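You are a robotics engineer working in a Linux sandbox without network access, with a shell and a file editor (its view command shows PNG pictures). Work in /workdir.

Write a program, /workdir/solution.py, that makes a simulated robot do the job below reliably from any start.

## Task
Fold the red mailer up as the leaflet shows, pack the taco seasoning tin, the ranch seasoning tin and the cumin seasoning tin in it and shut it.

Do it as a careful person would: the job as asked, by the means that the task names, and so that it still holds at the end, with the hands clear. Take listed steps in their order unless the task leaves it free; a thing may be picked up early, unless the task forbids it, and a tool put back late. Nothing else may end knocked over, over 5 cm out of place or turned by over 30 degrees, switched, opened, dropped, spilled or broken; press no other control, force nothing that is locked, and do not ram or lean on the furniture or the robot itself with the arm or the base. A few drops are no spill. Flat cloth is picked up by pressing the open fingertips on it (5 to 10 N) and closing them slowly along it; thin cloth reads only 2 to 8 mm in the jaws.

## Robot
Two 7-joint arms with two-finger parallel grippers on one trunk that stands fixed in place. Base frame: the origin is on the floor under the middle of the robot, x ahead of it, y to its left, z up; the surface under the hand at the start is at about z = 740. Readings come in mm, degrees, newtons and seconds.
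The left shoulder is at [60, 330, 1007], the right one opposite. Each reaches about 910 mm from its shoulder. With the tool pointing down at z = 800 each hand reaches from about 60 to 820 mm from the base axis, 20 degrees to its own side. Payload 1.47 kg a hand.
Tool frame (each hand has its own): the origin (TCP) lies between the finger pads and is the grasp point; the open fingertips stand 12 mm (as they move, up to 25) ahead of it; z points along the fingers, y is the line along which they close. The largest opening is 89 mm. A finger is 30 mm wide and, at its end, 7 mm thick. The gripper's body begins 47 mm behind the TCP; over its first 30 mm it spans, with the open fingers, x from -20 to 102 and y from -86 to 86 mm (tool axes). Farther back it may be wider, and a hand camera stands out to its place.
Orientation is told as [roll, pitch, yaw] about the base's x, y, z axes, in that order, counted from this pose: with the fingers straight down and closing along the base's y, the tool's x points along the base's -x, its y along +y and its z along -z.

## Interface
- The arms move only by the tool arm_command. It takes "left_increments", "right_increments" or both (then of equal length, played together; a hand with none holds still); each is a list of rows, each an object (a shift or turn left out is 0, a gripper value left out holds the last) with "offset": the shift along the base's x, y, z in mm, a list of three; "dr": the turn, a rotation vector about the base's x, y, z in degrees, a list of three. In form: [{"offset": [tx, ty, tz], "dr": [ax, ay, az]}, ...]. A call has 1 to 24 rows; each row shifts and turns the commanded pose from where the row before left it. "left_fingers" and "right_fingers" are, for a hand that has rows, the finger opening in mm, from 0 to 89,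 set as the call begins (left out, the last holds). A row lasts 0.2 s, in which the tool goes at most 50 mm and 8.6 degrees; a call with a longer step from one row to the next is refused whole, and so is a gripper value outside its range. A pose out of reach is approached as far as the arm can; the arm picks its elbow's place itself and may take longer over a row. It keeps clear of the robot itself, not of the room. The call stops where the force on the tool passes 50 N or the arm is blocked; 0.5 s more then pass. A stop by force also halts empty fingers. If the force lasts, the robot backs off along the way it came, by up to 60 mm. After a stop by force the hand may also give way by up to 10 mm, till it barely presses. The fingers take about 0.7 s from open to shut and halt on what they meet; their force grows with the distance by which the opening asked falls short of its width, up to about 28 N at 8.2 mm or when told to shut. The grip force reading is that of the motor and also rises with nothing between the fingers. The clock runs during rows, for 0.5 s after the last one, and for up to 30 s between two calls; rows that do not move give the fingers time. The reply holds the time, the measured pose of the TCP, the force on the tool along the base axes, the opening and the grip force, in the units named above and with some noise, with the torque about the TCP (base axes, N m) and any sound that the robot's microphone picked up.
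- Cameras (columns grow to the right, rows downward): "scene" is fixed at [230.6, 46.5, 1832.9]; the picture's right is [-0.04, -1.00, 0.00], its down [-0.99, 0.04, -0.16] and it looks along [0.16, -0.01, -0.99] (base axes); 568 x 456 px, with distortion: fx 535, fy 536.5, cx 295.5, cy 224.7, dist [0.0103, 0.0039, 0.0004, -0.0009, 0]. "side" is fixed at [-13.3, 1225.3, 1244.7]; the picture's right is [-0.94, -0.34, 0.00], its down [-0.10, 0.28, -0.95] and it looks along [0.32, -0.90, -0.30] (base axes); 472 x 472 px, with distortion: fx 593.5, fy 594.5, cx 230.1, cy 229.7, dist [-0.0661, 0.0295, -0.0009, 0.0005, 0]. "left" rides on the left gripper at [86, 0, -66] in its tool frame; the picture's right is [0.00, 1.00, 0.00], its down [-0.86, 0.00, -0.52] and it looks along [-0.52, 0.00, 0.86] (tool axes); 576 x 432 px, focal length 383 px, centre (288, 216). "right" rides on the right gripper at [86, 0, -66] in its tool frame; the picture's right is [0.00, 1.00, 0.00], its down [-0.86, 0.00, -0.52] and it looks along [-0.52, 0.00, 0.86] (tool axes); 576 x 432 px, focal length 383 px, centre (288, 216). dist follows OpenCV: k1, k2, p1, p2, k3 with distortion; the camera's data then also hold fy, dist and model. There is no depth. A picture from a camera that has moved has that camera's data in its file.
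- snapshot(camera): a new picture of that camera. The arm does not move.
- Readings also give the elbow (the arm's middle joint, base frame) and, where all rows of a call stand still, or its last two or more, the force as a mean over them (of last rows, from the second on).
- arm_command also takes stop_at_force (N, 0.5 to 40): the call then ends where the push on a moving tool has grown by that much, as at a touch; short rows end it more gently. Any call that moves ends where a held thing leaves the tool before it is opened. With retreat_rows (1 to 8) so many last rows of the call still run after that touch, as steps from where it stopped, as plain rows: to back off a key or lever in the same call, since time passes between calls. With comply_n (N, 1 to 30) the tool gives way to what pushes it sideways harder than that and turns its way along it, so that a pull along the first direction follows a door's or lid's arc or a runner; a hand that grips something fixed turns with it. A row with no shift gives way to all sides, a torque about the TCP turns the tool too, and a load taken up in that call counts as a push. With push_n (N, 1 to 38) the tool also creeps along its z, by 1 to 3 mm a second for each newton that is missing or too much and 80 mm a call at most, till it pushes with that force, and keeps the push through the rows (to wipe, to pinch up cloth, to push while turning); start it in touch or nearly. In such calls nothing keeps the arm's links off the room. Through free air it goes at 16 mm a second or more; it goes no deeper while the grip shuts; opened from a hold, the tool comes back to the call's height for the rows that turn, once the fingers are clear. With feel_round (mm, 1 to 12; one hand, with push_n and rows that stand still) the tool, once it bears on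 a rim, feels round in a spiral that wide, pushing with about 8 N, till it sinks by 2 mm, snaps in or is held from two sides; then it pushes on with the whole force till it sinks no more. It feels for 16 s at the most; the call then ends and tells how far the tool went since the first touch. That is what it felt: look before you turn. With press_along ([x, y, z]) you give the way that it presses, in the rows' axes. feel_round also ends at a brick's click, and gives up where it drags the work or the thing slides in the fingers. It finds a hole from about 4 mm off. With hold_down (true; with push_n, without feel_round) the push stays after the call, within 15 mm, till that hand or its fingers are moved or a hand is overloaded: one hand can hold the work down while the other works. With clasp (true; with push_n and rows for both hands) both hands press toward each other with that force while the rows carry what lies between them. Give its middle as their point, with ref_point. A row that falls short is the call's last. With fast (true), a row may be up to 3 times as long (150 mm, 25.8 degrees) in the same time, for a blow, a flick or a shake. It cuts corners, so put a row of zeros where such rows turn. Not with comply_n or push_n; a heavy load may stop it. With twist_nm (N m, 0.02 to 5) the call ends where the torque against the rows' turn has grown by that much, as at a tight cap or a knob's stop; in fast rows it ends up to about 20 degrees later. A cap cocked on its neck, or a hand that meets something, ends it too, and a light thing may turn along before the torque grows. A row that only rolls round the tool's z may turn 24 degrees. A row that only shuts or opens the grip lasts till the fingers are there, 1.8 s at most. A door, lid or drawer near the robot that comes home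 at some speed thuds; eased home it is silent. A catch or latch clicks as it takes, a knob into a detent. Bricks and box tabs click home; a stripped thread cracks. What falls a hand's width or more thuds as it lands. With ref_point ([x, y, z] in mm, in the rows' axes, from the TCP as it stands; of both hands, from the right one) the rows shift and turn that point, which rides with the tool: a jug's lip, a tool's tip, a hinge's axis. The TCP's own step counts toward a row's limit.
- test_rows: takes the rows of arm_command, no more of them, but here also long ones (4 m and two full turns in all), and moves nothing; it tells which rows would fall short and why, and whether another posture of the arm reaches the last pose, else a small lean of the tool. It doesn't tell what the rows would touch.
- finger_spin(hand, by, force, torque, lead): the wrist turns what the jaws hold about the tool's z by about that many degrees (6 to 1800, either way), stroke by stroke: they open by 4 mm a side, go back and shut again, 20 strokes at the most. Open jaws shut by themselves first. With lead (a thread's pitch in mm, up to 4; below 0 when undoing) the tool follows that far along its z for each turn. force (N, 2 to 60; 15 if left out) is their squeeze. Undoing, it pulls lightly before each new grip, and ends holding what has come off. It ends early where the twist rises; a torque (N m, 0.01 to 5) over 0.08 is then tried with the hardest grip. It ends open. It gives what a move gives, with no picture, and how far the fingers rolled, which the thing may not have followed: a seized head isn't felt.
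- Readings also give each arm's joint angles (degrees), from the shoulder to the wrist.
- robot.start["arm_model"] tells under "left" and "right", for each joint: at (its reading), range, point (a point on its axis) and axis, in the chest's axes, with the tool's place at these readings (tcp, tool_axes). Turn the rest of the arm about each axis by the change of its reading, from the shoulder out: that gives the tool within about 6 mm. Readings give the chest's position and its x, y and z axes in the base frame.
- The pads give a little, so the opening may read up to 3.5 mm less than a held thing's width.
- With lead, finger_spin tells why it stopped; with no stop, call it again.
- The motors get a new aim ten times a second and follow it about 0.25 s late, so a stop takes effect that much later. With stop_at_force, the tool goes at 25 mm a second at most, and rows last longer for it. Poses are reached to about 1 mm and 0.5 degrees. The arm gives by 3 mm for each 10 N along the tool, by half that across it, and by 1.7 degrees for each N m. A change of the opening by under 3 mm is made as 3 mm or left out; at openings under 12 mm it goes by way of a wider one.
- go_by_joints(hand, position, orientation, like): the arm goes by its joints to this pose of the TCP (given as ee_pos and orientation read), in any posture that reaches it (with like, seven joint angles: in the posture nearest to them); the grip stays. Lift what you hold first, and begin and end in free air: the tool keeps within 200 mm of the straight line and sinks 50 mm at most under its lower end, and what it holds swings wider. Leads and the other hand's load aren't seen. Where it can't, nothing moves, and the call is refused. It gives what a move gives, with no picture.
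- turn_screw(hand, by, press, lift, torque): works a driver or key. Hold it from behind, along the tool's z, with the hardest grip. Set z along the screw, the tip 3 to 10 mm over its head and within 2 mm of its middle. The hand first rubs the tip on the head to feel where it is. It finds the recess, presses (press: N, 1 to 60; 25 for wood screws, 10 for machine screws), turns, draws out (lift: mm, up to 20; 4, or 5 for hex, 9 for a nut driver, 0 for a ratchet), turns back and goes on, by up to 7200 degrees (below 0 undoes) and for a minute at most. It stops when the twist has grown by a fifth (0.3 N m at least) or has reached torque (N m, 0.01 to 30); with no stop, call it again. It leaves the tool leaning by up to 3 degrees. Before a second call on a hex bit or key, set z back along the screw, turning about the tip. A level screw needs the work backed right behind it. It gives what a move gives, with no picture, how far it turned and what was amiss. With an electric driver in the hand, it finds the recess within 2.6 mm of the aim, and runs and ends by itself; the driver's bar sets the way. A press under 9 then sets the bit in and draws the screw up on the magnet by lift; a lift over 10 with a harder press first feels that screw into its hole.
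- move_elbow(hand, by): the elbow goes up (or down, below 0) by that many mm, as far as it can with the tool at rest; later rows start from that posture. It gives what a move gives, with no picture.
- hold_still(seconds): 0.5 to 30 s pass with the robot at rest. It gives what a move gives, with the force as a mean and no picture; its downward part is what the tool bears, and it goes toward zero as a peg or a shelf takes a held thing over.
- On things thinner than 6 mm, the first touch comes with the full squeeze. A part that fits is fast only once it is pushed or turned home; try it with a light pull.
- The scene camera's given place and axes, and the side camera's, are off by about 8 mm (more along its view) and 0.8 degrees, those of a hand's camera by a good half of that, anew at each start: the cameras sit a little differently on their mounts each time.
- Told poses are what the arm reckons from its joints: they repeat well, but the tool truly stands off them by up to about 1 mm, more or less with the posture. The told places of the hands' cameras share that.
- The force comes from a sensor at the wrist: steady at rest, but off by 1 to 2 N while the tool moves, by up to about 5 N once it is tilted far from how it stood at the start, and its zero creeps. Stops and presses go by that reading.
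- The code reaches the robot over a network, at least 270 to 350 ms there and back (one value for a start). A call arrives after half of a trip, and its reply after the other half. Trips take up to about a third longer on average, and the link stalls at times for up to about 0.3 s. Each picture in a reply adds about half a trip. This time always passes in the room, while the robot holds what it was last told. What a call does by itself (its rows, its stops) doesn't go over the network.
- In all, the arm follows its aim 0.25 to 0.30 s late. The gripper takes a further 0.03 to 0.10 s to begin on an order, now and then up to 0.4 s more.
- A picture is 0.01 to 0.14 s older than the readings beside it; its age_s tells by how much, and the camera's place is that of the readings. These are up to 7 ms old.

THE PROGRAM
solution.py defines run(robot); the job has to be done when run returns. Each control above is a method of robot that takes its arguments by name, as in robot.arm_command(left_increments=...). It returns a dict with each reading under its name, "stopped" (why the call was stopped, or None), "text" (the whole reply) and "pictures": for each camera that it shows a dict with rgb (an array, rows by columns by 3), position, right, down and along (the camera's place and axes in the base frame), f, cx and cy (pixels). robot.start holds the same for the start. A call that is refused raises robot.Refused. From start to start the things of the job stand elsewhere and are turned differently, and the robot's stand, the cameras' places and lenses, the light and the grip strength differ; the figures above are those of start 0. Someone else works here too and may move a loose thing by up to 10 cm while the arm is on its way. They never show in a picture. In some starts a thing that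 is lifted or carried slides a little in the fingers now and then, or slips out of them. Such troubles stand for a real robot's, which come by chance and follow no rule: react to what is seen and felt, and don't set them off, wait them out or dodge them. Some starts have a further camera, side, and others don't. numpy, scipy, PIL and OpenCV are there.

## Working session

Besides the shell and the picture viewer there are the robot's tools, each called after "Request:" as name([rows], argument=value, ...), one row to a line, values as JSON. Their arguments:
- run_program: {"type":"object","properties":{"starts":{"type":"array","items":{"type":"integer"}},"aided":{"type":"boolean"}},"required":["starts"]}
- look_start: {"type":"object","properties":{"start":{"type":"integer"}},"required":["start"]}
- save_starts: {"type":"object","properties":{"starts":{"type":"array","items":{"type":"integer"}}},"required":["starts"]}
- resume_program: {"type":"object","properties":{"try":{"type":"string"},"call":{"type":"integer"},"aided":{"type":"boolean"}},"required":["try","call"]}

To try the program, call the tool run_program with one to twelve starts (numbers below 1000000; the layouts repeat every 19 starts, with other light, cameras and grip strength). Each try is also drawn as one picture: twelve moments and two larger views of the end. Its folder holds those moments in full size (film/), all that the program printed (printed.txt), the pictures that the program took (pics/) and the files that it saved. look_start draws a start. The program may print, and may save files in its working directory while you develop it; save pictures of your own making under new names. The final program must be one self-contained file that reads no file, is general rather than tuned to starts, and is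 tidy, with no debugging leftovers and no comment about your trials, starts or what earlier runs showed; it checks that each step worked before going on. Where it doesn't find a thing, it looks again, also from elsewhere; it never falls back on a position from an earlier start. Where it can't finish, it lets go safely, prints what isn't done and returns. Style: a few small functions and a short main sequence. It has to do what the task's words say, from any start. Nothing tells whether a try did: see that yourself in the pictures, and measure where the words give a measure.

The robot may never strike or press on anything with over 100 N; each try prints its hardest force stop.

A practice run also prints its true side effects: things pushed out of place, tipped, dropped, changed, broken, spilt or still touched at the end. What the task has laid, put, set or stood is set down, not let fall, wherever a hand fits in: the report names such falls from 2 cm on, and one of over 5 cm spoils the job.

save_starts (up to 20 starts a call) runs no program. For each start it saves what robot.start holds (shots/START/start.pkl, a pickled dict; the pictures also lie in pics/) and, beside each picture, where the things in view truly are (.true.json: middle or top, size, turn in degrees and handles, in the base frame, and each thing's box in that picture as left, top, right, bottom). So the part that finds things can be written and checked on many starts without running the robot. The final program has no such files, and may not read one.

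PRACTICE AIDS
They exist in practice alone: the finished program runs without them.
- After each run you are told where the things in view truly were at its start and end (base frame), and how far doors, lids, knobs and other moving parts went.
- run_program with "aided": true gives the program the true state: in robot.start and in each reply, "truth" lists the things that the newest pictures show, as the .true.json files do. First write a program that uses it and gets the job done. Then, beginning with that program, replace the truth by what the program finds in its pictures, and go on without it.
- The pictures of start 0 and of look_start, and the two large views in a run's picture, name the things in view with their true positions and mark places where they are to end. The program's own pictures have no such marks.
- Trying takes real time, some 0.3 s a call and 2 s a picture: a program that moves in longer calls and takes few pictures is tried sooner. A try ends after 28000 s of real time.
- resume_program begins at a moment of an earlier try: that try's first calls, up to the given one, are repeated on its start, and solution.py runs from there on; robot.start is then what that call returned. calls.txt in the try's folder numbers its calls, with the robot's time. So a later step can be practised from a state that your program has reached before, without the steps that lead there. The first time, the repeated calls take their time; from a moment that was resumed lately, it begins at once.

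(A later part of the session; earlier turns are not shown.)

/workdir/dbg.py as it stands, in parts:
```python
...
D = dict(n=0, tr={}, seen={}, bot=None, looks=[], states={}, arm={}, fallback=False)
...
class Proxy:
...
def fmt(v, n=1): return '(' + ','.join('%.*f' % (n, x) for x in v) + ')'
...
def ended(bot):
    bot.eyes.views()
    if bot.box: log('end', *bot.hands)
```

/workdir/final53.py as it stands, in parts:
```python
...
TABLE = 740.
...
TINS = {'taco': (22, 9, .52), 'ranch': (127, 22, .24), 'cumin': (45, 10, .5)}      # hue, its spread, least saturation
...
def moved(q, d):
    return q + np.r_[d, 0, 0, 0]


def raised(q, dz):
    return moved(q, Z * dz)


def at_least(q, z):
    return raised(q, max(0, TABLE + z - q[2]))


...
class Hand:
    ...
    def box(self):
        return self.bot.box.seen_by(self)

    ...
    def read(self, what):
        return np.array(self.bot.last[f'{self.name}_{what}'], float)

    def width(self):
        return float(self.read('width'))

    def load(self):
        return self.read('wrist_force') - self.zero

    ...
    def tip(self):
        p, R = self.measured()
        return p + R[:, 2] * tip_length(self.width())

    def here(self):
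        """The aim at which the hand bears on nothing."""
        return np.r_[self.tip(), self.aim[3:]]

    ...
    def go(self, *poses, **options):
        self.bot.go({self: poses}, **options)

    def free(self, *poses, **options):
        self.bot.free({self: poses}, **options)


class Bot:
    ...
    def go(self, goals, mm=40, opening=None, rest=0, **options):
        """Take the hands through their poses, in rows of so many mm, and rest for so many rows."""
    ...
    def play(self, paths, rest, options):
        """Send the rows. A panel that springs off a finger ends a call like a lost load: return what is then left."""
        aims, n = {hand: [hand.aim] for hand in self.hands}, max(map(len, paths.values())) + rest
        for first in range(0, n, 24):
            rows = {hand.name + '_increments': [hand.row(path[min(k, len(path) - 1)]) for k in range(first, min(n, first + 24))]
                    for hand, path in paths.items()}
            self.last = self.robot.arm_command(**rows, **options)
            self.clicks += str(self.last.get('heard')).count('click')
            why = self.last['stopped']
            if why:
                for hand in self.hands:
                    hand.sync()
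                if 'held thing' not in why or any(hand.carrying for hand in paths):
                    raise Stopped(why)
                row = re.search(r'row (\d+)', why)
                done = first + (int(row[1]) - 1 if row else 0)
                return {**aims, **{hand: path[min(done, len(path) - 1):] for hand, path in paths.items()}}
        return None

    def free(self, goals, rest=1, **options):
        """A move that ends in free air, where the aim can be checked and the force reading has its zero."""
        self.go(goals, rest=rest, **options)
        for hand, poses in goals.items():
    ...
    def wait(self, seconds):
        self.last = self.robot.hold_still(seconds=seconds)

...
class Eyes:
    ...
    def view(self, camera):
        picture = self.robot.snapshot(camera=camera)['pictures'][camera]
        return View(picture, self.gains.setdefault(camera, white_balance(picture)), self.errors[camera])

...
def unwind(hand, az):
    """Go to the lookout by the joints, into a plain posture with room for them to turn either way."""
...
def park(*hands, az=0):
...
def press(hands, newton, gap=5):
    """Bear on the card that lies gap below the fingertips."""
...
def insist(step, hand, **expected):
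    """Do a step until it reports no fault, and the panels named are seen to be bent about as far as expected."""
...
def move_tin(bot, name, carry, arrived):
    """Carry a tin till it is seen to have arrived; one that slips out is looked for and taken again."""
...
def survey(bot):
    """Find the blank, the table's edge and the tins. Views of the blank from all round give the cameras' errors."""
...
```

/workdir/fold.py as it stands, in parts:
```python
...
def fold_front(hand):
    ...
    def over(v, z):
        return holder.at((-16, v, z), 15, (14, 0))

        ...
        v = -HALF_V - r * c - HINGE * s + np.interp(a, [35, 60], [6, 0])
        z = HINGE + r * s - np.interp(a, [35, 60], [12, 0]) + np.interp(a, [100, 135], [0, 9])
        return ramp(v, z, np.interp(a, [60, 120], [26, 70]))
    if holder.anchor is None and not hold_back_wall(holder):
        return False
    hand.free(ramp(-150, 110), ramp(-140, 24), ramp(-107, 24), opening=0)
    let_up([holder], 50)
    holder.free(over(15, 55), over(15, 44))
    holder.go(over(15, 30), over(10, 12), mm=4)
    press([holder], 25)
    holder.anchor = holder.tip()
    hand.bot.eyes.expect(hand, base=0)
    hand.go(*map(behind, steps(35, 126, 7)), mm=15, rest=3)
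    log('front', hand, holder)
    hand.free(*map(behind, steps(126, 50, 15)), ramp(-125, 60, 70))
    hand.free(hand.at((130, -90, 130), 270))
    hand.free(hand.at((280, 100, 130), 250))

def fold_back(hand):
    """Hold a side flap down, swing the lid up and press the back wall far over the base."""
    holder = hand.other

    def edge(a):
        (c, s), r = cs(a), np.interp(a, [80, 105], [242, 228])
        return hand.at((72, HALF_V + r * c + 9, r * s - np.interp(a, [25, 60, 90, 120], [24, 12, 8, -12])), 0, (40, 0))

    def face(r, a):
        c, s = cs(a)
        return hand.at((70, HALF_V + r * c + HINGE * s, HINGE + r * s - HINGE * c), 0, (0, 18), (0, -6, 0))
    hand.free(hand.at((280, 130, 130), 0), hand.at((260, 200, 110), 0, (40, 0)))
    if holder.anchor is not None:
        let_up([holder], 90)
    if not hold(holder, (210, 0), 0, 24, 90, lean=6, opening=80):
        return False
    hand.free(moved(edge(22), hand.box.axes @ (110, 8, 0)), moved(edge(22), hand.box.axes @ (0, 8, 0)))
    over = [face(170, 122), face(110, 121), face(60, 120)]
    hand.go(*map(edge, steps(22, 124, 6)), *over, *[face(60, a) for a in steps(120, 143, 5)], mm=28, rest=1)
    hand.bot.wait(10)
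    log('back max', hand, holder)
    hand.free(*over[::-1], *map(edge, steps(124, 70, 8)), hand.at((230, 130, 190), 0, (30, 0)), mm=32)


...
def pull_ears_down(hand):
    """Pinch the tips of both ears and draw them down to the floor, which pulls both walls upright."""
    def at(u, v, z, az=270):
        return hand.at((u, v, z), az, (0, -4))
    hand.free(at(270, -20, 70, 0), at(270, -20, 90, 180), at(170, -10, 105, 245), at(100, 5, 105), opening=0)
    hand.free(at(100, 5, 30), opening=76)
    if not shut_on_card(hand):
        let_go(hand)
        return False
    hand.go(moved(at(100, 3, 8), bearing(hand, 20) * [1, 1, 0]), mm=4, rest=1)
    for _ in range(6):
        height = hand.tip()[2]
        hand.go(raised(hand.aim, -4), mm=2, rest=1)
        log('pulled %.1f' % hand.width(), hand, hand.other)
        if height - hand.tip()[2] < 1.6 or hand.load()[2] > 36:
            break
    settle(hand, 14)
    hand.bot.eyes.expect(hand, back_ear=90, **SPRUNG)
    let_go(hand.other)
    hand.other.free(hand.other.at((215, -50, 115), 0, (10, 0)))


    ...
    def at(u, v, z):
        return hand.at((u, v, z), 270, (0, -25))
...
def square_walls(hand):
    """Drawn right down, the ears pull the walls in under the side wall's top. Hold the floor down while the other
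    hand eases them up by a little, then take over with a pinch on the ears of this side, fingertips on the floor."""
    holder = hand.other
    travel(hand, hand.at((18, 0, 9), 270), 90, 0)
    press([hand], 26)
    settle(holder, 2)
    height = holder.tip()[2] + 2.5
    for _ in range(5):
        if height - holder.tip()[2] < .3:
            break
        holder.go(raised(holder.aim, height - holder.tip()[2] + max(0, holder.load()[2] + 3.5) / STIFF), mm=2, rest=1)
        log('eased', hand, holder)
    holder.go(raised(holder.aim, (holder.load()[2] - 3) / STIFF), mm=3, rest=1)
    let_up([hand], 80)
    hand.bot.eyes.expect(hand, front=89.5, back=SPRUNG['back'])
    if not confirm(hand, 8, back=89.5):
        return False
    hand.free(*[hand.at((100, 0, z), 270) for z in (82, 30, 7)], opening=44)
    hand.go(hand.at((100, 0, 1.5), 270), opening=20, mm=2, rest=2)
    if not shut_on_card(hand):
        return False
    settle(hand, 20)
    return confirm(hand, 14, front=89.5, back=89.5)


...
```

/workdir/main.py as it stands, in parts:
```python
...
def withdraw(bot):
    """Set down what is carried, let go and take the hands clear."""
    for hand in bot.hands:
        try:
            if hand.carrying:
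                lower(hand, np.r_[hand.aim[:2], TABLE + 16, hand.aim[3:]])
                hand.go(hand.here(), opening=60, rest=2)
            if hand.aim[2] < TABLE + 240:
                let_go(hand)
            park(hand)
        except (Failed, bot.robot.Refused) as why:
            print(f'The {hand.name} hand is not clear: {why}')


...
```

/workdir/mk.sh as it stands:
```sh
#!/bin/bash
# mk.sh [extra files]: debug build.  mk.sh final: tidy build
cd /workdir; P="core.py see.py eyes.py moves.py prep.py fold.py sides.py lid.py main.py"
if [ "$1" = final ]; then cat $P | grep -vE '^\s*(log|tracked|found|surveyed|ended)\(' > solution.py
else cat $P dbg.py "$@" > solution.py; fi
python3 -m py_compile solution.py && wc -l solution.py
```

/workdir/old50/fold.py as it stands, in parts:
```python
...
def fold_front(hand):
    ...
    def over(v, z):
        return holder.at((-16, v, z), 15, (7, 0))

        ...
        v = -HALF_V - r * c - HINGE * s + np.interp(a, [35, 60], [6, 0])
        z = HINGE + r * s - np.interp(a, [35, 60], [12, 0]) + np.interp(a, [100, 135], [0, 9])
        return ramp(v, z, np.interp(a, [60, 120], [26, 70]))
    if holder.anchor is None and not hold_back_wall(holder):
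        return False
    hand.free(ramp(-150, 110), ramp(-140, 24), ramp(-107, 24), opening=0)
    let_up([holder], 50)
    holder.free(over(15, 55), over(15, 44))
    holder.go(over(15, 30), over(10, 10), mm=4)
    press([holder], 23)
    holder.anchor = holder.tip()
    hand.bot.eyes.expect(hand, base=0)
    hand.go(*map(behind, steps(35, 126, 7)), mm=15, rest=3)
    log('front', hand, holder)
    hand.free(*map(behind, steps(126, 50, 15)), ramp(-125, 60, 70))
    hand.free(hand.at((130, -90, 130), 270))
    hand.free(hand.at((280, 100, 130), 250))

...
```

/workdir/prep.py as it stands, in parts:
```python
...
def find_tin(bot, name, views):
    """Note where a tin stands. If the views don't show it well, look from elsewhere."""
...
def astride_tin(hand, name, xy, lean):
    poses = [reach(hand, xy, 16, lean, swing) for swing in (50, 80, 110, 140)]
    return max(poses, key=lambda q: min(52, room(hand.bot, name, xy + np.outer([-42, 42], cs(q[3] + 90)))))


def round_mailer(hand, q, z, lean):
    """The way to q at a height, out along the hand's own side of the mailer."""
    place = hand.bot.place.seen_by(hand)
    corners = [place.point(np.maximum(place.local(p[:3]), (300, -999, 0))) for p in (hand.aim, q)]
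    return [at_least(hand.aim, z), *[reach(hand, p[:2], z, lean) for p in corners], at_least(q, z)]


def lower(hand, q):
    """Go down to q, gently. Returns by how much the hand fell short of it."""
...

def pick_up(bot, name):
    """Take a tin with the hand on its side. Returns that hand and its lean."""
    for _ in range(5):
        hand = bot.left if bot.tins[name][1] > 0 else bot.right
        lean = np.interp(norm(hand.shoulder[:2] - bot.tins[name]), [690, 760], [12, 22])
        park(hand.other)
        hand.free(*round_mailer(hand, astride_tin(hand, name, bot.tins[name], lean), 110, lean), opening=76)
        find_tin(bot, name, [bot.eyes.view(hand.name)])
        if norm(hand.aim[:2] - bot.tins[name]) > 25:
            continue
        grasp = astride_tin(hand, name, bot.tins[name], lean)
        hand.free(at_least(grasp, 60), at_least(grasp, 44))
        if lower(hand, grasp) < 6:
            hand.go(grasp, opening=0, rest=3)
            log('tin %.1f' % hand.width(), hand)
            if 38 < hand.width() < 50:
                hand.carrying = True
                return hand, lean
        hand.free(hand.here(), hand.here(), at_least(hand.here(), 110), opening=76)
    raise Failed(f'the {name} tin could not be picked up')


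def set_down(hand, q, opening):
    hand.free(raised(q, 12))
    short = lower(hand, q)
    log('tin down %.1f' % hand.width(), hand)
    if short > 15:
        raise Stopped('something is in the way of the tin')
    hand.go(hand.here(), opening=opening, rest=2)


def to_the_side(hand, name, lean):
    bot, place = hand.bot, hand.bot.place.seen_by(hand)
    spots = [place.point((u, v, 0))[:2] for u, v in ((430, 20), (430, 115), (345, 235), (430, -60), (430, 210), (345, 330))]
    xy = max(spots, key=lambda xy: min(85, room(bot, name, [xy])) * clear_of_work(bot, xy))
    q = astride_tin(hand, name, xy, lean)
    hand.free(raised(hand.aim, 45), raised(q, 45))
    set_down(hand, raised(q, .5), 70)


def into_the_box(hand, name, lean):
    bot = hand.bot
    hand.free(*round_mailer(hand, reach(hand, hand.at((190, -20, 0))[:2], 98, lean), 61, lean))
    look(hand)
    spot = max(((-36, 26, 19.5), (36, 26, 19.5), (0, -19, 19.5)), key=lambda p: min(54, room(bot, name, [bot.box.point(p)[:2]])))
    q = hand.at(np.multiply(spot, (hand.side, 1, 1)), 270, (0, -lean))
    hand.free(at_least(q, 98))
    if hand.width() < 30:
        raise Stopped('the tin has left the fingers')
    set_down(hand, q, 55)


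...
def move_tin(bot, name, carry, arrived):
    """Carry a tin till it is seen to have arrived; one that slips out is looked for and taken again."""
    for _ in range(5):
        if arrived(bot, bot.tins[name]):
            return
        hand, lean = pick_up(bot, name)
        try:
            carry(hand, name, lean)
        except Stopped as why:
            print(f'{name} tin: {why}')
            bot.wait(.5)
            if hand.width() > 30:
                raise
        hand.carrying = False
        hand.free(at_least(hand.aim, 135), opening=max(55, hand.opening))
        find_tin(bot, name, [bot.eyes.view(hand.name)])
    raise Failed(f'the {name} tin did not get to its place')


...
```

View /workdir/v/a.png

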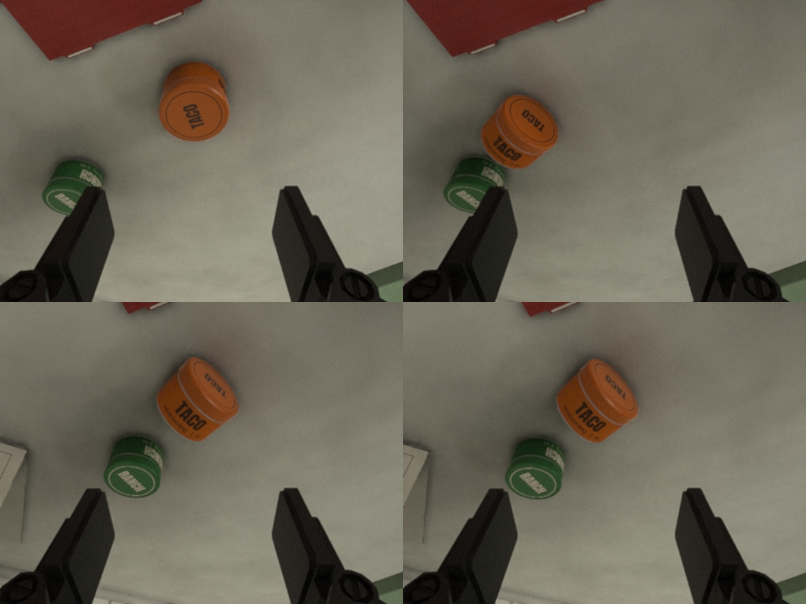

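```bash
cd /workdir; cat > e.py <<'E'


def run(robot):
    bot = Bot(robot)
    call = Proxy.__getattr__
    def spy(s, name):
        f = call(s, name)
        def g(**k):
            r = f(**k); t = D['tr'].get('taco seasoning tin')
            if D.get('spy') and name != 'snapshot': print(D['n'], name, fmt(bot.left.tip(), 0), fmt(r['left_ee_pos'], 0), fmt(r['left_wrist_force']), r['left_width'], r['stopped'] and r['stopped'][:60], t and (t['centre'], t.get('tilt')))
            return r
        return g
    Proxy.__getattr__ = spy
    try:
        unwind(bot.right, 225); unwind(bot.left, 225); survey(bot)
        D['spy'] = bot.tins['taco'][0] < 600 and bot.box.yaw % 360 < 240 and bot.box.origin[1] < -30
        for name in TINS:
            move_tin(bot, name, to_the_side, clear_of_work)
        if not D['spy']:
            park(*bot.hands)
            insist(crease_back, bot.right, base=27, back=27)
            insist(fold_front, bot.right, base=0, front=62)
            insist(fold_back, bot.right, back=75)
    except (Failed, robot.Refused) as why:
        print('FAILED', why)
    ended(bot)
E
./mk.sh e.py
```

```text
1562 solution.py
```

Request:
run_program(starts=[41,44], aided=true)

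```text
start 41: the program ran to its end; ended at 104 s after 58 calls; force stops 0; side effects: none; picture: runs/054_start41/film.png
truly, at the start (base frame, mm): red mailer middle [440.0, -52.0, 741.0], turned -125.0 degrees; taco seasoning tin middle [580.0, 203.0, 757.0], turned -126.0 degrees; red mailer inside top [443.0, -55.0, 743.0], turned -125.0 degrees; ranch seasoning tin middle [726.0, 166.0, 757.0], turned 62.0 degrees; cumin seasoning tin middle [509.0, -378.0, 757.0], turned -104.0 degrees; red mailer left front ear middle [437.0, 105.0, 741.0], turned to -0.0 degrees (shut 90.0, open 0.0); red mailer left wall top middle [536.0, 87.0, 741.0], turned to 0.0 degrees (shut 90.0, open 0.0); red mailer left outer wall middle [517.0, 59.0, 741.0], turned to 0.0 degrees (shut 90.0, open 0.0); red mailer left inner wall middle [556.0, 115.0, 741.0], turned to 0.0 degrees (shut 90.0, open 0.0); red mailer front wall middle [363.0, 1.0, 741.0], turned to 0.0 degrees (shut 90.0, open 0.0); red mailer right back ear middle [442.0, -209.0, 741.0], turned to 0.0 degrees (shut 90.0, open 0.0); red mailer right outer wall middle [363.0, -163.0, 741.0], turned to 0.0 degrees (shut 90.0, open 0.0); red mailer right wall top middle [343.0, -192.0, 741.0], turned to 0.0 degrees (shut 90.0, open 0.0); red mailer back wall middle [516.0, -105.0, 741.0], turned to -0.0 degrees (shut 90.0, open 0.0); red mailer left back ear middle [588.0, 0.0, 741.0], turned to 0.0 degrees (shut 90.0, open 0.0); red mailer right inner wall middle [323.0, -220.0, 741.0], turned to 0.0 degrees (shut 90.0, open 0.0)
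truly, at the end (base frame, mm): red mailer middle [440.0, -52.0, 741.0], turned -125.0 degrees; taco seasoning tin middle [462.0, 430.0, 757.0], turned -99.0 degrees; red mailer inside top [443.0, -55.0, 743.0], turned -125.0 degrees; ranch seasoning tin middle [558.0, 429.0, 757.0], turned 89.0 degrees; cumin seasoning tin middle [462.0, -429.0, 757.0], turned -113.0 degrees; red mailer right lid wing middle [526.0, -253.0, 741.0], turned to 0.0 degrees (shut 90.0, open 0.0); red mailer right back ear middle [442.0, -209.0, 741.0], turned to 0.0 degrees (shut 90.0, open 0.0); red mailer right inner wall middle [323.0, -220.0, 741.0], turned to 0.0 degrees (shut 90.0, open 0.0); red mailer right wall top middle [343.0, -192.0, 741.0], turned to 0.0 degrees (shut 90.0, open 0.0); red mailer right outer wall middle [363.0, -163.0, 741.0], turned to 0.0 degrees (shut 90.0, open 0.0); red mailer tuck flap middle [663.0, -207.0, 741.0], turned to -0.0 degrees (shut 90.0, open 0.0); red mailer lid middle [591.0, -157.0, 741.0], turned to -0.0 degrees (shut 90.0, open 0.0); red mailer back wall middle [516.0, -105.0, 741.0], turned to -0.0 degrees (shut 90.0, open 0.0); red mailer left front ear middle [437.0, 105.0, 741.0], turned to -0.0 degrees (shut 90.0, open 0.0); red mailer right front ear middle [292.0, -105.0, 741.0], turned to -0.0 degrees (shut 90.0, open 0.0); red mailer left inner wall middle [556.0, 115.0, 741.0], turned to 0.0 degrees (shut 90.0, open 0.0)
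truly, parts that move: red mailer left front ear turns from 90 (shut) to 0 (open) degrees: -0 at the start, -0 to -0 on the way, -0 at the end; red mailer left wall top turns from 90 (shut) to 0 (open) degrees: 0 at the start, 0 to 0 on the way, 0 at the end; red mailer left outer wall turns from 90 (shut) to 0 (open) degrees: 0 at the start, 0 to 0 on the way, 0 at the end; red mailer left inner wall turns from 90 (shut) to 0 (open) degrees: 0 at the start, 0 to 0 on the way, 0 at the end; red mailer front wall turns from 90 (shut) to 0 (open) degrees: 0 at the start, 0 to 0 on the way, 0 at the end; red mailer right back ear turns from 90 (shut) to 0 (open) degrees: 0 at the start, 0 to 0 on the way, 0 at the end; red mailer right outer wall turns from 90 (shut) to 0 (open) degrees: 0 at the start, 0 to 0 on the way, 0 at the end; red mailer right wall top turns from 90 (shut) to 0 (open) degrees: 0 at the start, 0 to 0 on the way, 0 at the end
0) (-0.1,-0.1,0.2) 76.5 None ([462.0, 430.0, 757.0], 0)
33 arm_command (726,167,784) (723,165,772) (-0.3,-0.2,0.2) 76.5 None ([462.0, 430.0, 757.0], 0)
34 arm_command (726,167,756) (721,164,780) (-0.2,-0.2,-0.2) 46.7 None ([462.0, 430.0, 757.0], 0)
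34 60s tin 46.7 L(-344.4,110.1,17.2)F(0.1,-0.0,-0.4)
35 arm_command (725,167,757) (554,426,825) (-0.2,-0.1,-0.3) 46.7 None ([462.0, 430.0, 757.0], 0)
36 arm_command (556,430,802) (554,425,792) (-0.2,0.0,-0.3) 46.7 None ([462.0, 430.0, 757.0], 0)
   TEXT 37 left hand out of reach, approached as far as the arm can: row 1
37 move_elbow (557,429,770) (554,425,793) (-0.5,0.1,-0.2) 46.7 None ([462.0, 430.0, 757.0], 0)
38 arm_command (557,429,770) (554,425,780) (-0.3,0.1,-0.1) 46.7 None ([462.0, 430.0, 757.0], 0)
38 67s tin down 46.7 L(-463.6,-177.9,17.2)F(-0.1,0.2,0.1)
39 arm_command (557,430,757) (555,426,775) (-0.4,-0.1,0.2) 70.4 None ([462.0, 430.0, 757.0], 0)
40 arm_command (557,430,757) (555,426,892) (-0.3,0.1,0.0) 70.4 None ([462.0, 430.0, 757.0], 0)
41   tin ranch (557,429) 0.95 err(-0.7,0.4)
42 arm_command (557,429,874) (417,352,1007) (0.0,0.2,-0.1) 70.4 None ([462.0, 430.0, 757.0], 0)
43 arm_command (417,352,988) (378,331,1019) (-0.1,0.3,0.0) 70.4 None ([462.0, 430.0, 757.0], 0)
44 arm_command (379,331,1001) (379,331,1019) (0.1,0.0,-0.2) 70.4 None ([462.0, 430.0, 757.0], 0)
45 arm_command (379,331,1001) (379,331,1019) (-0.2,0.0,0.1) 70.4 None ([462.0, 430.0, 757.0], 0)
46   tin cumin (508,-378) 0.97 err(-0.7,-0.3)
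47 arm_command (379,331,1001) (379,331,1019) (0.0,0.3,0.0) 70.4 None ([462.0, 430.0, 757.0], 0)
48 arm_command (379,331,1001) (379,331,1019) (-0.1,0.1,0.1) 70.4 None ([462.0, 430.0, 757.0], 0)
49 arm_command (379,331,1001) (379,331,1019) (-0.1,0.1,0.0) 70.4 None ([462.0, 430.0, 757.0], 0)
49 94s tin 46.7 R(227.0,243.7,16.7)F(-0.1,0.4,-0.1)
50 arm_command (379,331,1001) (379,331,1019) (-0.2,0.2,0.0) 70.4 None ([462.0, 430.0, 757.0], 0)
51 arm_command (379,331,1001) (379,331,1019) (-0.2,0.3,-0.1) 70.4 None ([462.0, 430.0, 757.0], 0)
52 arm_command (379,331,1001) (379,331,1019) (-0.2,0.3,0.0) 70.4 None ([462.0, 430.0, 757.0], 0)
52 98s tin down 46.7 R(295.6,234.4,17.7)F(-0.6,0.1,-0.4)
53 arm_command (379,331,1001) (379,331,1019) (-0.2,0.3,0.0) 70.4 None ([462.0, 430.0, 757.0], 0)
54 arm_command (379,331,1001) (379,331,1019) (0.0,0.2,0.2) 70.4 None ([462.0, 430.0, 757.0], 0)
55   tin cumin (462,-429) 0.97 err(-0.3,-0.1)
58 102s end L(-280.8,-267.8,261.0)F(0.0,0.1,0.2) R(296.0,234.4,134.4)F(0.0,0.0,0.0)

start 44: the program ran to its end; ended at 348 s after 194 calls; force stops 1, the hardest at 50 N; side effects: white table is still touched; kit box left inner is still touched; picture: runs/054_start44/film.png
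truly, at the start (base frame, mm): red mailer middle [526.0, 24.0, 741.0], turned -160.0 degrees; taco seasoning tin middle [690.0, 234.0, 757.0], turned -166.0 degrees; red mailer inside top [528.0, 20.0, 743.0], turned -160.0 degrees; ranch seasoning tin middle [460.0, 229.0, 757.0], turned 87.0 degrees; cumin seasoning tin middle [751.0, -235.0, 757.0], turned -95.0 degrees; red mailer right lid wing middle [481.0, -190.0, 741.0], turned to 0.0 degrees (shut 90.0, open 0.0); red mailer right back ear middle [438.0, -106.0, 741.0], turned to 0.0 degrees (shut 90.0, open 0.0); red mailer right wall top middle [367.0, -34.0, 741.0], turned to 0.0 degrees (shut 90.0, open 0.0); red mailer right outer wall middle [400.0, -22.0, 741.0], turned to -0.0 degrees (shut 90.0, open 0.0); red mailer right inner wall middle [335.0, -46.0, 741.0], turned to 0.0 degrees (shut 90.0, open 0.0); red mailer lid middle [590.0, -149.0, 741.0], turned to -0.0 degrees (shut 90.0, open 0.0); red mailer back wall middle [558.0, -64.0, 741.0], turned to -0.0 degrees (shut 90.0, open 0.0); red mailer tuck flap middle [620.0, -232.0, 741.0], turned to -0.0 degrees (shut 90.0, open 0.0); red mailer front wall middle [495.0, 111.0, 741.0], turned to 0.0 degrees (shut 90.0, open 0.0); red mailer right front ear middle [375.0, 66.0, 741.0], turned to -0.0 degrees (shut 90.0, open 0.0); red mailer left front ear middle [615.0, 154.0, 741.0], turned to -0.0 degrees (shut 90.0, open 0.0)
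truly, at the end (base frame, mm): red mailer middle [458.0, 2.0, 742.0], turned -105.0 degrees; taco seasoning tin middle [464.0, 428.0, 757.0], turned -145.0 degrees; red mailer inside top [462.0, 1.0, 743.0], turned -105.0 degrees; ranch seasoning tin middle [559.0, 428.0, 757.0], turned 112.0 degrees; cumin seasoning tin middle [466.0, -430.0, 757.0], turned -119.0 degrees; red mailer left front ear middle [414.0, 145.0, 766.0], turned to 0.1 degrees (shut 90.0, open 0.0); red mailer left inner wall middle [510.0, 199.0, 741.0], turned to 0.0 degrees (shut 90.0, open 0.0); red mailer left wall top middle [502.0, 166.0, 742.0], turned to -0.0 degrees (shut 90.0, open 0.0); red mailer left outer wall middle [493.0, 132.0, 742.0], turned to -0.0 degrees (shut 90.0, open 0.0); red mailer left back ear middle [564.0, 105.0, 768.0], turned to -1.2 degrees (shut 90.0, open 0.0); red mailer right lid wing middle [528.0, -136.0, 857.0], turned to 0.2 degrees (shut 90.0, open 0.0); red mailer front wall middle [381.0, 22.0, 766.0], turned to 53.0 degrees (shut 90.0, open 0.0); red mailer left lid wing middle [587.0, 87.0, 857.0], turned to 0.2 degrees (shut 90.0, open 0.0); red mailer right back ear middle [499.0, -141.0, 768.0], turned to -1.1 degrees (shut 90.0, open 0.0); red mailer tuck flap middle [593.0, -34.0, 928.0], turned to -50.2 degrees (shut 90.0, open 0.0); red mailer back wall middle [532.0, -18.0, 770.0], turned to 62.9 degrees (shut 90.0, open 0.0)
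truly, parts that move: red mailer right lid wing turns from 90 (shut) to 0 (open) degrees: 0 at the start, 0 to 0.3 on the way, 0.2 at the end; red mailer right back ear turns from 90 (shut) to 0 (open) degrees: 0 at the start, -1.1 to 0.2 on the way, -1.1 at the end; red mailer right wall top turns from 90 (shut) to 0 (open) degrees: 0 at the start, 0 to 0.1 on the way, 0.1 at the end; red mailer right outer wall turns from 90 (shut) to 0 (open) degrees: -0 at the start, -0 to 2.4 on the way, 0.5 at the end; red mailer right inner wall turns from 90 (shut) to 0 (open) degrees: 0 at the start, 0 to 0 on the way, 0 at the end; red mailer lid turns from 90 (shut) to 0 (open) degrees: -0 at the start, -0.1 to 37.3 on the way, 15.4 at the end; red mailer back wall turns from 90 (shut) to 0 (open) degrees: -0 at the start, -0 to 70.5 on the way, 62.9 at the end; red mailer tuck flap turns from 90 (shut) to 0 (open) degrees: -0 at the start, -96.2 to 0.3 on the way, -50.2 at the end
0,22.1) B=26 F=118 box(1,2)/1
   TEXT 135 right hand out of reach, approached as far as the arm can: row 1
   TEXT 137 right hand out of reach, approached as far as the arm can: row 1
141   look (450.2,0.1,269.7) by (0.9,1.4,0.9) len (1318,1371) base=1/0 front=0/115.2 BADANGLE err(-0.1,0.2,-0.3)
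141 240s == fold_front False R(280.0,93.4,129.7)F(0.0,0.0,0.0) L(17.0,10.7,5.7)F(0.0,-0.6,22.3) B=26 F=115
147 255s press L(16.0,9.6,5.7)F(0.3,-0.8,20.8) B=26 F=66
   TEXT 148 stopped in row 14 (left hand): the force on the tool passed its limit at 50 N (the readings are from after the stop); the commanded pose is now the measured one
fold_front: stopped in row 14 (left hand): the force on the tool passed its limit at 50 N (the readings are from after the stop); the commanded pose is now the measured one
   TEXT 150 right hand out of reach, approached as far as the arm can: row 1
   TEXT 154 right hand out of reach, approached as far as the arm can: row 1
   TEXT 155 left hand out of reach, approached as far as the arm can: row 1
159   look (457.9,1.8,274.5) by (-1.8,7.6,4.8) len (3035,2327,3035) base=0/0 front=68/None err(0.1,-1.2,-0.5)
159 282s == fold_front True R(324.9,-103.3,259.4)F(0.2,-0.1,0.0) L(-332.3,-52.0,259.9)F(0.0,0.1,0.1)
162 292s press L(-210.1,-0.2,3.4)F(-0.7,-2.9,21.3) B=26 F=66
165   look (458.0,1.8,274.5) by (0.1,0.2,-0.0) len (2022,2022) err(0.2,-1.0,-0.5)
   TEXT 168 stopped in row 3 (right hand): the held thing left the tool; the commanded pose is now the measured one
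170 318s back max R(70.1,21.4,37.6)F(0.9,-0.3,3.9) L(-210.1,-2.7,-0.7)F(2.4,-3.0,14.3) F=38 Lid=37 T=-91 box(-17,118)/10
175   look (451.3,-0.6,271.7) by (1.4,-2.0,-2.8) len (167,118) back=77/None err(4.2,-5.8,16.7) BADPOSE
179   look (453.4,2.3,271.1) by (-1.3,0.3,-3.4) len (116,124) back=45/62.7 BADANGLE err(0.9,-4.5,16.1) BADPOSE
180 332s == fold_back False R(230.3,134.3,188.0)F(0.0,0.0,0.0) L(-210.2,-0.4,-2.0)F(2.7,-5.6,13.4) F=53 Lbe=-1 Lid=15 Rbe=-1 T=-50 box(-1,5)/-19
185 344s press L(-209.9,2.1,1.9)F(0.8,-1.1,22.5) B=63 F=53 Lbe=-1 Rbe=-1 T=-50 box(-1,5)/-19
188   look (456.5,1.7,255.2) by (-0.4,3.3,-19.3) len (153,1044) err(0.7,-1.4,0.2)
191   look (456.6,1.6,255.1) by (0.0,0.1,-0.0) len (1595,1035) back=62/62.9 err(0.7,-1.2,0.1)
191 344s == fold_back True R(180.4,272.1,110.1)F(-0.2,0.0,0.0) L(-197.3,-70.7,1.9)F(1.1,-0.7,22.5) B=63 F=53 Lbe=-1 Rbe=-1 T=-50
194 344s end L(-197.3,-70.7,1.9)F(1.1,-0.7,22.5) R(180.4,272.1,110.1)F(-0.2,0.0,0.0) B=63 F=53 Lbe=-1 Rbe=-1 T=-50
```

```bash
cd /workdir; python3 - <<'E'
import pickle,numpy as np
for run,cs in (('050_start0',range(85,89)),('050_start15',range(79,82)),('054_start44',range(147,150))):
    S,L,A=pickle.load(open(f'runs/{run}/dbg.pkl','rb'))
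    print(run,np.round(S[max(c for c in S if c<=cs[0])]['box'],1))
    for c in cs:
        n,t,r=A[c]; print(' ',c,t,*[f"{h[0]} {r[h+'_ee_pos']} {r[h+'_wrist_force']}" for h in ('left','right')],r['left_width'])
E
grep -v TEXT runs/054_start44/printed.txt | grep -A3 "== crease_back True" | cut -c1-170; ls runs/054_start44/pics | tr '\n' ' ' | sed 's/[0-9]*_[a-z]*\.json//g' | cut -c300-900
```

```text
050_start0 [3.498e+02 3.000e-01 2.673e+02]
  85 162.5 l [360.5, -14.0, 768.1] [-1.0, 0.4, 21.5] r [215.6, -20.1, 775.9] [-2.5, 0.0, -0.5] 0.0
  86 164.6 l [363.0, -13.6, 770.7] [1.7, 0.1, 3.7] r [240.5, -24.5, 804.1] [-2.4, -0.6, -1.2] 0.0
  87 166.7 l [357.7, -14.5, 768.7] [-2.6, -1.0, 3.5] r [240.7, -21.8, 843.2] [-0.6, 0.3, -0.6] 0.0
  88 169.1 l [360.0, -13.5, 858.7] [0.1, -0.1, 0.1] r [241.3, -23.5, 841.8] [-0.4, 0.2, -0.5] 36.0
050_start15 [395.1   1.  269.4]
  79 148.9 l [406.6, -13.4, 768.3] [-1.1, 0.0, 19.9] r [261.6, -23.5, 774.7] [-3.0, -0.4, 0.1] 0.0
  80 151.1 l [409.6, -13.6, 770.9] [2.2, 0.1, 3.1] r [288.4, -28.8, 805.7] [-3.0, -1.0, -0.3] 0.0
  81 153.6 l [407.6, -13.5, 769.0] [-0.2, 0.3, 1.2] r [288.2, -29.8, 896.1] [-0.4, -0.2, 0.0] 0.0
054_start44 [4.502e+02 1.000e-01 2.697e+02]
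  147 255.0 l [459.3, -10.0, 769.2] [-0.5, -0.1, 21.5] r [317.4, -25.4, 776.9] [-0.3, -0.4, 0.3] 0.0
  148 258.4 l [460.8, -9.5, 770.1] [1.4, -0.3, 1.6] r [380.4, -64.6, 804.2] [-1.6, -0.9, 1.0] 0.0
  149 260.9 l [460.4, -10.3, 769.8] [1.2, 0.1, 3.5] r [380.1, -64.0, 893.9] [-0.4, -0.4, 0.0] 0.0
125 210s == crease_back True R(25.4,-155.2,103.2)F(0.0,0.0,0.0) L(-0.3,97.8,3.0)F(0.3,1.2,20.7) B=27 F=1 Lo=2 Ro=2 tilt27
132 226s press L(17.7,12.4,5.7)F(-0.5,-1.6,22.7) B=26 F=31 box(1,2)/1
133 230s front R(68.6,-46.1,42.7)F(-1.7,-2.9,1.6) L(17.8,12.8,5.7)F(-0.3,-1.0,22.1) B=26 F=118 box(1,2)/1
141   look (450.2,0.1,269.7) by (0.9,1.4,0.9) len (1318,1371) base=1/0 front=0/115.2 BADANGLE err(-0.1,0.2,-0.3)
e.png  078_left.png  079_right.png  086_scene.png  087_left.png  088_right.png  090_scene.png  091_left.png  092_right.png  099_scene.png  100_left.png  101_right.png  103_scene.png  104_left.png  105_right.png  112_scene.png  113_left.png  114_right.png  116_scene.png  117_left.png  118_right.png  125_scene.png  126_left.png  127_right.png  135_scene.png  136_left.png  137_right.png  146_scene.png  147_left.png  148_right.png  164_scene.png  165_left.png  166_right.png  184_scene.png  185_left.png  186_right.png  190_scene.png  191_left.png  192_right.png  201_scene.png  202_left.png  203_righ
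```

```bash
cd /workdir; grep -hE "^[a-z_ ]+: stopped" runs/04[0-9]_*/printed.txt runs/05[0-3]_*/printed.txt | sed -E 's/ in row [0-9]+//; s/ \(the readings.*//; s/; the commanded.*//' | sort | uniq -c | sort -rn | cut -c1-130; for b in 04{0..9} 050 051; do n=$(ls -d runs/${b}_* | wc -l); echo -n "$b:$n:$(cat runs/${b}_*/printed.txt | grep -c '== fold_front True'):$(cat runs/${b}_*/printed.txt | grep -c '^fold_front: stop') "; done; python3 lk.py 054_start44:141 >/dev/null; python3 -c "
import cv2; a=cv2.imread('/workdir/v/a.png'); cv2.imwrite('/workdir/v/a.png',cv2.resize(a,None,fx=.65,fy=.65))"
```

```text
      6 fold_front: stopped (left hand): the force on the tool passed its limit at 50 N
      5 ranch tin: stopped (left hand): the held thing left the tool
      4 crease_top: stopped (right hand): the force on the tool passed its limit at 50 N
      3 side wall: stopped (left hand): the force on the tool passed its limit at 56 N
      3 grip_front: stopped (right hand): the arm was blocked (forearm on something outside)
      3 drag: stopped (right hand): the force on the tool passed its limit at 50 N
      3 cumin tin: stopped (right hand): the held thing left the tool
      2 taco tin: stopped (left hand): the held thing left the tool
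      2 side wall: stopped (left hand): the force on the tool passed its limit at 60 N
      2 side wall: stopped (left hand): the force on the tool passed its limit at 59 N
      2 side wall: stopped (left hand): the force on the tool passed its limit at 58 N
      2 side wall: stopped (left hand): the force on the tool passed its limit at 50 N
      2 drag: stopped (left hand): the force on the tool passed its limit at 50 N
      1 stand_walls: stopped (right hand): the force on the tool passed its limit at 54 N
      1 stand_walls: stopped (left hand): the force on the tool passed its limit at 50 N
      1 side wall: stopped (left hand): the force on the tool passed its limit at 61 N
      1 side wall: stopped (left hand): the force on the tool passed its limit at 57 N
      1 side wall: stopped (left hand): the force on the tool passed its limit at 54 N
      1 shut_lid: stopped (right hand): the force on the tool passed its limit at 58 N
      1 pull_ears_down: stopped (left hand): the force on the tool passed its limit at 50 N
      1 lock_side: stopped (right hand): the force on the tool passed its limit at 50 N
      1 lock_side: stopped (left hand): the force on the tool passed its limit at 50 N
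      1 fold_front: stopped (right hand): the arm was blocked (forearm on something outside)
      1 fold_back: stopped (right hand): the force on the tool passed its limit at 50 N
      1 fold_back: stopped (right hand): the arm was blocked (forearm on something outside)
      1 fold_back: stopped (left hand): the force on the tool passed its limit at 50 N
      1 crease_top: stopped (left hand): the force on the tool passed its limit at 50 N
      1 crease_back: stopped (right hand): the force on the tool passed its limit at 50 N
040:1:0:0 041:1:0:0 042:1:0:0 043:1:0:0 044:1:0:0 045:1:0:0 046:1:0:0 047:12:11:2 048:1:0:1 049:1:0:0 050:12:12:2 051:12:12:0 
```

View /workdir/v/a.png

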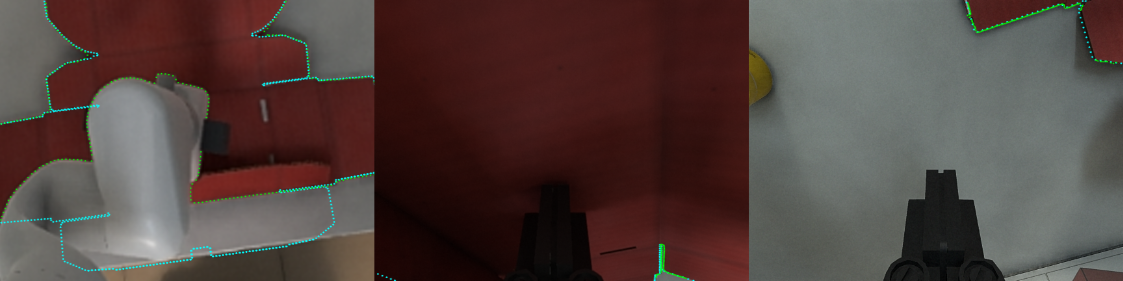

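```bash
cd /workdir; python3 - <<'E'
def sub(f,a,b):
    s=open(f).read(); assert s.count(a)==1,(f,a,s.count(a)); open(f,'w').write(s.replace(a,b))
sub('fold.py',"holder.at((-16, v, z), 15, (14, 0))","holder.at((-16, v, z), 15, (7, 0))")
sub('fold.py',"over(10, 12), mm=4)\n    press([holder], 25)","over(10, 10), mm=4)\n    press([holder], 23)")
sub('fold.py',"hand.at((260, 200, 110), 0, (40, 0)))","hand.at((260, 200, 110), 0, (40, 0)), opening=0)")
sub('prep.py','''def pick_up(bot, name):
''','''def close_in(hand, name, lean):
    """Bring the open fingers down to just over a tin. Is it still there, seen from above and from close by?"""
    bot = hand.bot
    hand.free(*round_mailer(hand, astride_tin(hand, name, bot.tins[name], lean), 110, lean), opening=76)
    find_tin(bot, name, [bot.eyes.view(hand.name)])
    if norm(hand.aim[:2] - bot.tins[name]) > 25:
        return False
    hand.free(*[at_least(astride_tin(hand, name, bot.tins[name], lean), z) for z in (70, 54)])
    find_tin(bot, name, [bot.eyes.view(hand.name)])
    return norm(hand.aim[:2] - bot.tins[name]) < 8


def pick_up(bot, name):
''')
sub('prep.py','''        hand.free(*round_mailer(hand, astride_tin(hand, name, bot.tins[name], lean), 110, lean), opening=76)
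        find_tin(bot, name, [bot.eyes.view(hand.name)])
        if norm(hand.aim[:2] - bot.tins[name]) > 25:
            continue
        grasp = astride_tin(hand, name, bot.tins[name], lean)
        hand.free(at_least(grasp, 60), at_least(grasp, 44))
        if lower(hand, grasp) < 6:
''','''        if not close_in(hand, name, lean):
            continue
        grasp = np.r_[bot.tins[name], TABLE + 16, hand.aim[3:]]
        if lower(hand, grasp) < 6:
''')
sub('prep.py',"if 38 < hand.width() < 50:","if 28 < hand.width() < 60:")
sub('prep.py',"if hand.width() < 30:","if hand.width() < 28:")
sub('prep.py',"if hand.width() > 30:","if hand.width() > 28:")
sub('prep.py',"def set_down(hand, q, opening):","def set_down(hand, q, play):")
sub('prep.py',"hand.go(hand.here(), opening=opening, rest=2)","hand.go(hand.here(), opening=hand.width() + play, rest=2)")
sub('prep.py',"set_down(hand, raised(q, .5), 70)","set_down(hand, raised(q, .5), 23)")
sub('prep.py',"set_down(hand, q, 55)","set_down(hand, q, 8.5)")
sub('prep.py',"    for _ in range(5):\n        hand = bot.left","    for _ in range(6):\n        hand = bot.left")
sub('main.py',"hand.go(hand.here(), opening=60, rest=2)","hand.go(hand.here(), opening=66, rest=2)")
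E
cat > e.py <<'E'


def run(robot):
    bot = Bot(robot)
    try:
        unwind(bot.right, 225); unwind(bot.left, 225); survey(bot)
        hand, lean = pick_up(bot, 'taco')
        q = hand.aim.copy(); hand.free(raised(q, 30))
        side = cs(q[3] + 180)
        hand.free(np.r_[q[:2], TABLE + 40, q[3], 62 * side]); hand.go(np.r_[q[:2], TABLE + 27, q[3], 62 * side], mm=5); hand.go(hand.aim, opening=76, rest=4)
        hand.carrying = False
        hand.free(raised(hand.aim, 70)); hand.free(raised(q, 120)); bot.wait(3); print(D['tr'].get('taco seasoning tin'))
        for name in TINS:
            move_tin(bot, name, to_the_side, clear_of_work)
        move_tin(bot, 'taco', to_the_side, lambda bot, xy, n=[0]: n.append(1) or len(n) > 2)
    except (Failed, robot.Refused) as why:
        print('FAILED', why)
    ended(bot)
E
./mk.sh e.py
```

```text
1563 solution.py
```

Request:
run_program(starts=[41], aided=true)

```text
start 41: the program ran to its end; ended at 89 s after 60 calls; force stops 0; side effects: none; picture: runs/055_start41/film.png
truly, at the start (base frame, mm): red mailer middle [440.0, -52.0, 741.0], turned -125.0 degrees; taco seasoning tin middle [580.0, 203.0, 757.0], turned -126.0 degrees; red mailer inside top [443.0, -55.0, 743.0], turned -125.0 degrees; ranch seasoning tin middle [726.0, 166.0, 757.0], turned 62.0 degrees; cumin seasoning tin middle [509.0, -378.0, 757.0], turned -104.0 degrees; red mailer left front ear middle [437.0, 105.0, 741.0], turned to -0.0 degrees (shut 90.0, open 0.0); red mailer left wall top middle [536.0, 87.0, 741.0], turned to 0.0 degrees (shut 90.0, open 0.0); red mailer left outer wall middle [517.0, 59.0, 741.0], turned to 0.0 degrees (shut 90.0, open 0.0); red mailer left inner wall middle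 [556.0, 115.0, 741.0], turned to 0.0 degrees (shut 90.0, open 0.0); red mailer front wall middle [363.0, 1.0, 741.0], turned to 0.0 degrees (shut 90.0, open 0.0); red mailer right back ear middle [442.0, -209.0, 741.0], turned to 0.0 degrees (shut 90.0, open 0.0); red mailer right outer wall middle [363.0, -163.0, 741.0], turned to 0.0 degrees (shut 90.0, open 0.0); red mailer right wall top middle [343.0, -192.0, 741.0], turned to 0.0 degrees (shut 90.0, open 0.0); red mailer back wall middle [516.0, -105.0, 741.0], turned to -0.0 degrees (shut 90.0, open 0.0); red mailer left back ear middle [588.0, 0.0, 741.0], turned to 0.0 degrees (shut 90.0, open 0.0); red mailer right inner wall middle [323.0, -220.0, 741.0], turned to 0.0 degrees (shut 90.0, open 0.0)
truly, at the end (base frame, mm): red mailer middle [440.0, -52.0, 741.0], turned -125.0 degrees; taco seasoning tin middle [591.0, 309.0, 763.0], turned -51.0 degrees; red mailer inside top [443.0, -55.0, 743.0], turned -125.0 degrees; ranch seasoning tin middle [726.0, 166.0, 757.0], turned 62.0 degrees; cumin seasoning tin middle [509.0, -378.0, 757.0], turned -104.0 degrees; red mailer left inner wall middle [556.0, 115.0, 741.0], turned to 0.0 degrees (shut 90.0, open 0.0); red mailer left wall top middle [536.0, 87.0, 741.0], turned to 0.0 degrees (shut 90.0, open 0.0); red mailer left front ear middle [437.0, 105.0, 741.0], turned to -0.0 degrees (shut 90.0, open 0.0); red mailer left outer wall middle [517.0, 59.0, 741.0], turned to 0.0 degrees (shut 90.0, open 0.0); red mailer right inner wall middle [323.0, -220.0, 741.0], turned to 0.0 degrees (shut 90.0, open 0.0); red mailer right back ear middle [442.0, -209.0, 741.0], turned to 0.0 degrees (shut 90.0, open 0.0); red mailer right wall top middle [343.0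, -192.0, 741.0], turned to 0.0 degrees (shut 90.0, open 0.0); red mailer right lid wing middle [526.0, -253.0, 741.0], turned to 0.0 degrees (shut 90.0, open 0.0); red mailer right outer wall middle [363.0, -163.0, 741.0], turned to 0.0 degrees (shut 90.0, open 0.0); red mailer left back ear middle [588.0, 0.0, 741.0], turned to 0.0 degrees (shut 90.0, open 0.0); red mailer right front ear middle [292.0, -105.0, 741.0], turned to -0.0 degrees (shut 90.0, open 0.0)
truly, parts that move: red mailer left front ear turns from 90 (shut) to 0 (open) degrees: -0 at the start, -0 to -0 on the way, -0 at the end; red mailer left wall top turns from 90 (shut) to 0 (open) degrees: 0 at the start, 0 to 0 on the way, 0 at the end; red mailer left outer wall turns from 90 (shut) to 0 (open) degrees: 0 at the start, 0 to 0 on the way, 0 at the end; red mailer left inner wall turns from 90 (shut) to 0 (open) degrees: 0 at the start, 0 to 0 on the way, 0 at the end; red mailer front wall turns from 90 (shut) to 0 (open) degrees: 0 at the start, 0 to 0 on the way, 0 at the end; red mailer right back ear turns from 90 (shut) to 0 (open) degrees: 0 at the start, 0 to 0 on the way, 0 at the end; red mailer right outer wall turns from 90 (shut) to 0 (open) degrees: 0 at the start, 0 to 0 on the way, 0 at the end; red mailer right wall top turns from 90 (shut) to 0 (open) degrees: 0 at the start, 0 to 0 on the way, 0 at the end
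16 21s survey (438.4,-52.7,235.2) err(1.5,-0.9,0.2) edge 277.0 s(-0.0,7.3,4.0,-0.2,0.9,-0.4) l(4.6,4.6,-9.0,-0.0,0.1,0.1) r(-0.3,-1.2,2.9,-0.0,0.1,0.1) (3,-31,-2,138,-1,73,91) (-5,-31,4,138,2,73,88)
16   tin taco (579,204) 0.93 err(-1.0,0.5)
16   tin ranch (727,165) 0.85 err(0.7,-1.0)
16   tin cumin (508,-378) 0.96 err(-0.9,-0.4)
19   tin taco (579,204) 0.96 err(-0.5,1.2)
   TEXT 21 left hand out of reach, approached as far as the arm can: row 1
22   tin taco (577,296) 0.73 err(-5.0,-3.1)
24   tin taco (582,300) 0.96 err(-0.1,0.9)
26   tin taco (582,300) 0.96 err(-0.2,0.7)
28 46s tin 46.1 L(-371.1,-84.2,17.1)F(-0.2,0.1,-0.3)
   TEXT 31 left hand out of reach, approached as far as the arm can: row 2 (row 2: the arm is stretched; short by 4.0 mm and 0.0 degrees)
{'name': 'taco seasoning tin', 'centre': [591.0, 309.0, 763.0], 'size': [47.0, 47.0, 34.0], 'yaw': -51.0, 'tilt': 89, 'foot_top_z': [735.0, 791.0]}
37   tin taco (601,321) 0.69 err(10.3,12.4)
39   tin taco (598,318) 0.75 err(7.1,9.0)
41   tin taco (604,325) 0.73 err(13.5,16.0)
43   tin taco (598,318) 0.76 err(6.5,8.5)
45   tin taco (605,326) 0.71 err(14.2,16.7)
47   tin taco (597,317) 0.76 err(6.5,8.4)
49   tin taco (605,325) 0.72 err(14.0,16.4)
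51   tin taco (598,318) 0.76 err(6.5,8.5)
53   tin taco (605,325) 0.72 err(13.6,16.2)
55   tin taco (598,317) 0.76 err(6.7,8.3)
57   tin taco (605,326) 0.72 err(14.0,16.5)
FAILED the taco tin could not be picked up
60 87s end L(-394.5,-80.1,53.5)F(0.0,0.0,0.0) R(261.0,110.6,260.1)F(0.1,-0.2,0.6)
```

```bash
cd /workdir; python3 - <<'E'
def sub(f,a,b):
    s=open(f).read(); assert s.count(a)==1,(f,a,s.count(a)); open(f,'w').write(s.replace(a,b))
sub('prep.py','''    """Bring the open fingers down to just over a tin. Is it still there, seen from above and from close by?"""''',
'''    """Bring the open fingers down to just over a tin. Returns the pose to grasp it, or None if it has moved."""''')
sub('prep.py','''> 25:
        return False
    hand.free(*[at_least(astride_tin(hand, name, bot.tins[name], lean), z) for z in (70, 54)])
''','''> 25:
        return None
    grasp = astride_tin(hand, name, bot.tins[name], lean)
    hand.free(at_least(grasp, 70), at_least(grasp, 54))
''')
sub('prep.py',"    return norm(hand.aim[:2] - bot.tins[name]) < 8\n","    return grasp if max(norm(grasp[:2] - bot.tins[name]), norm(grasp[:2] - hand.aim[:2])) < 14 else None\n")
sub('prep.py','''        if not close_in(hand, name, lean):
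            continue
        grasp = np.r_[bot.tins[name], TABLE + 16, hand.aim[3:]]
''','''        grasp = close_in(hand, name, lean)
        if grasp is None:
            continue
''')
E
./mk.sh e.py
```

```text
1564 solution.py
```

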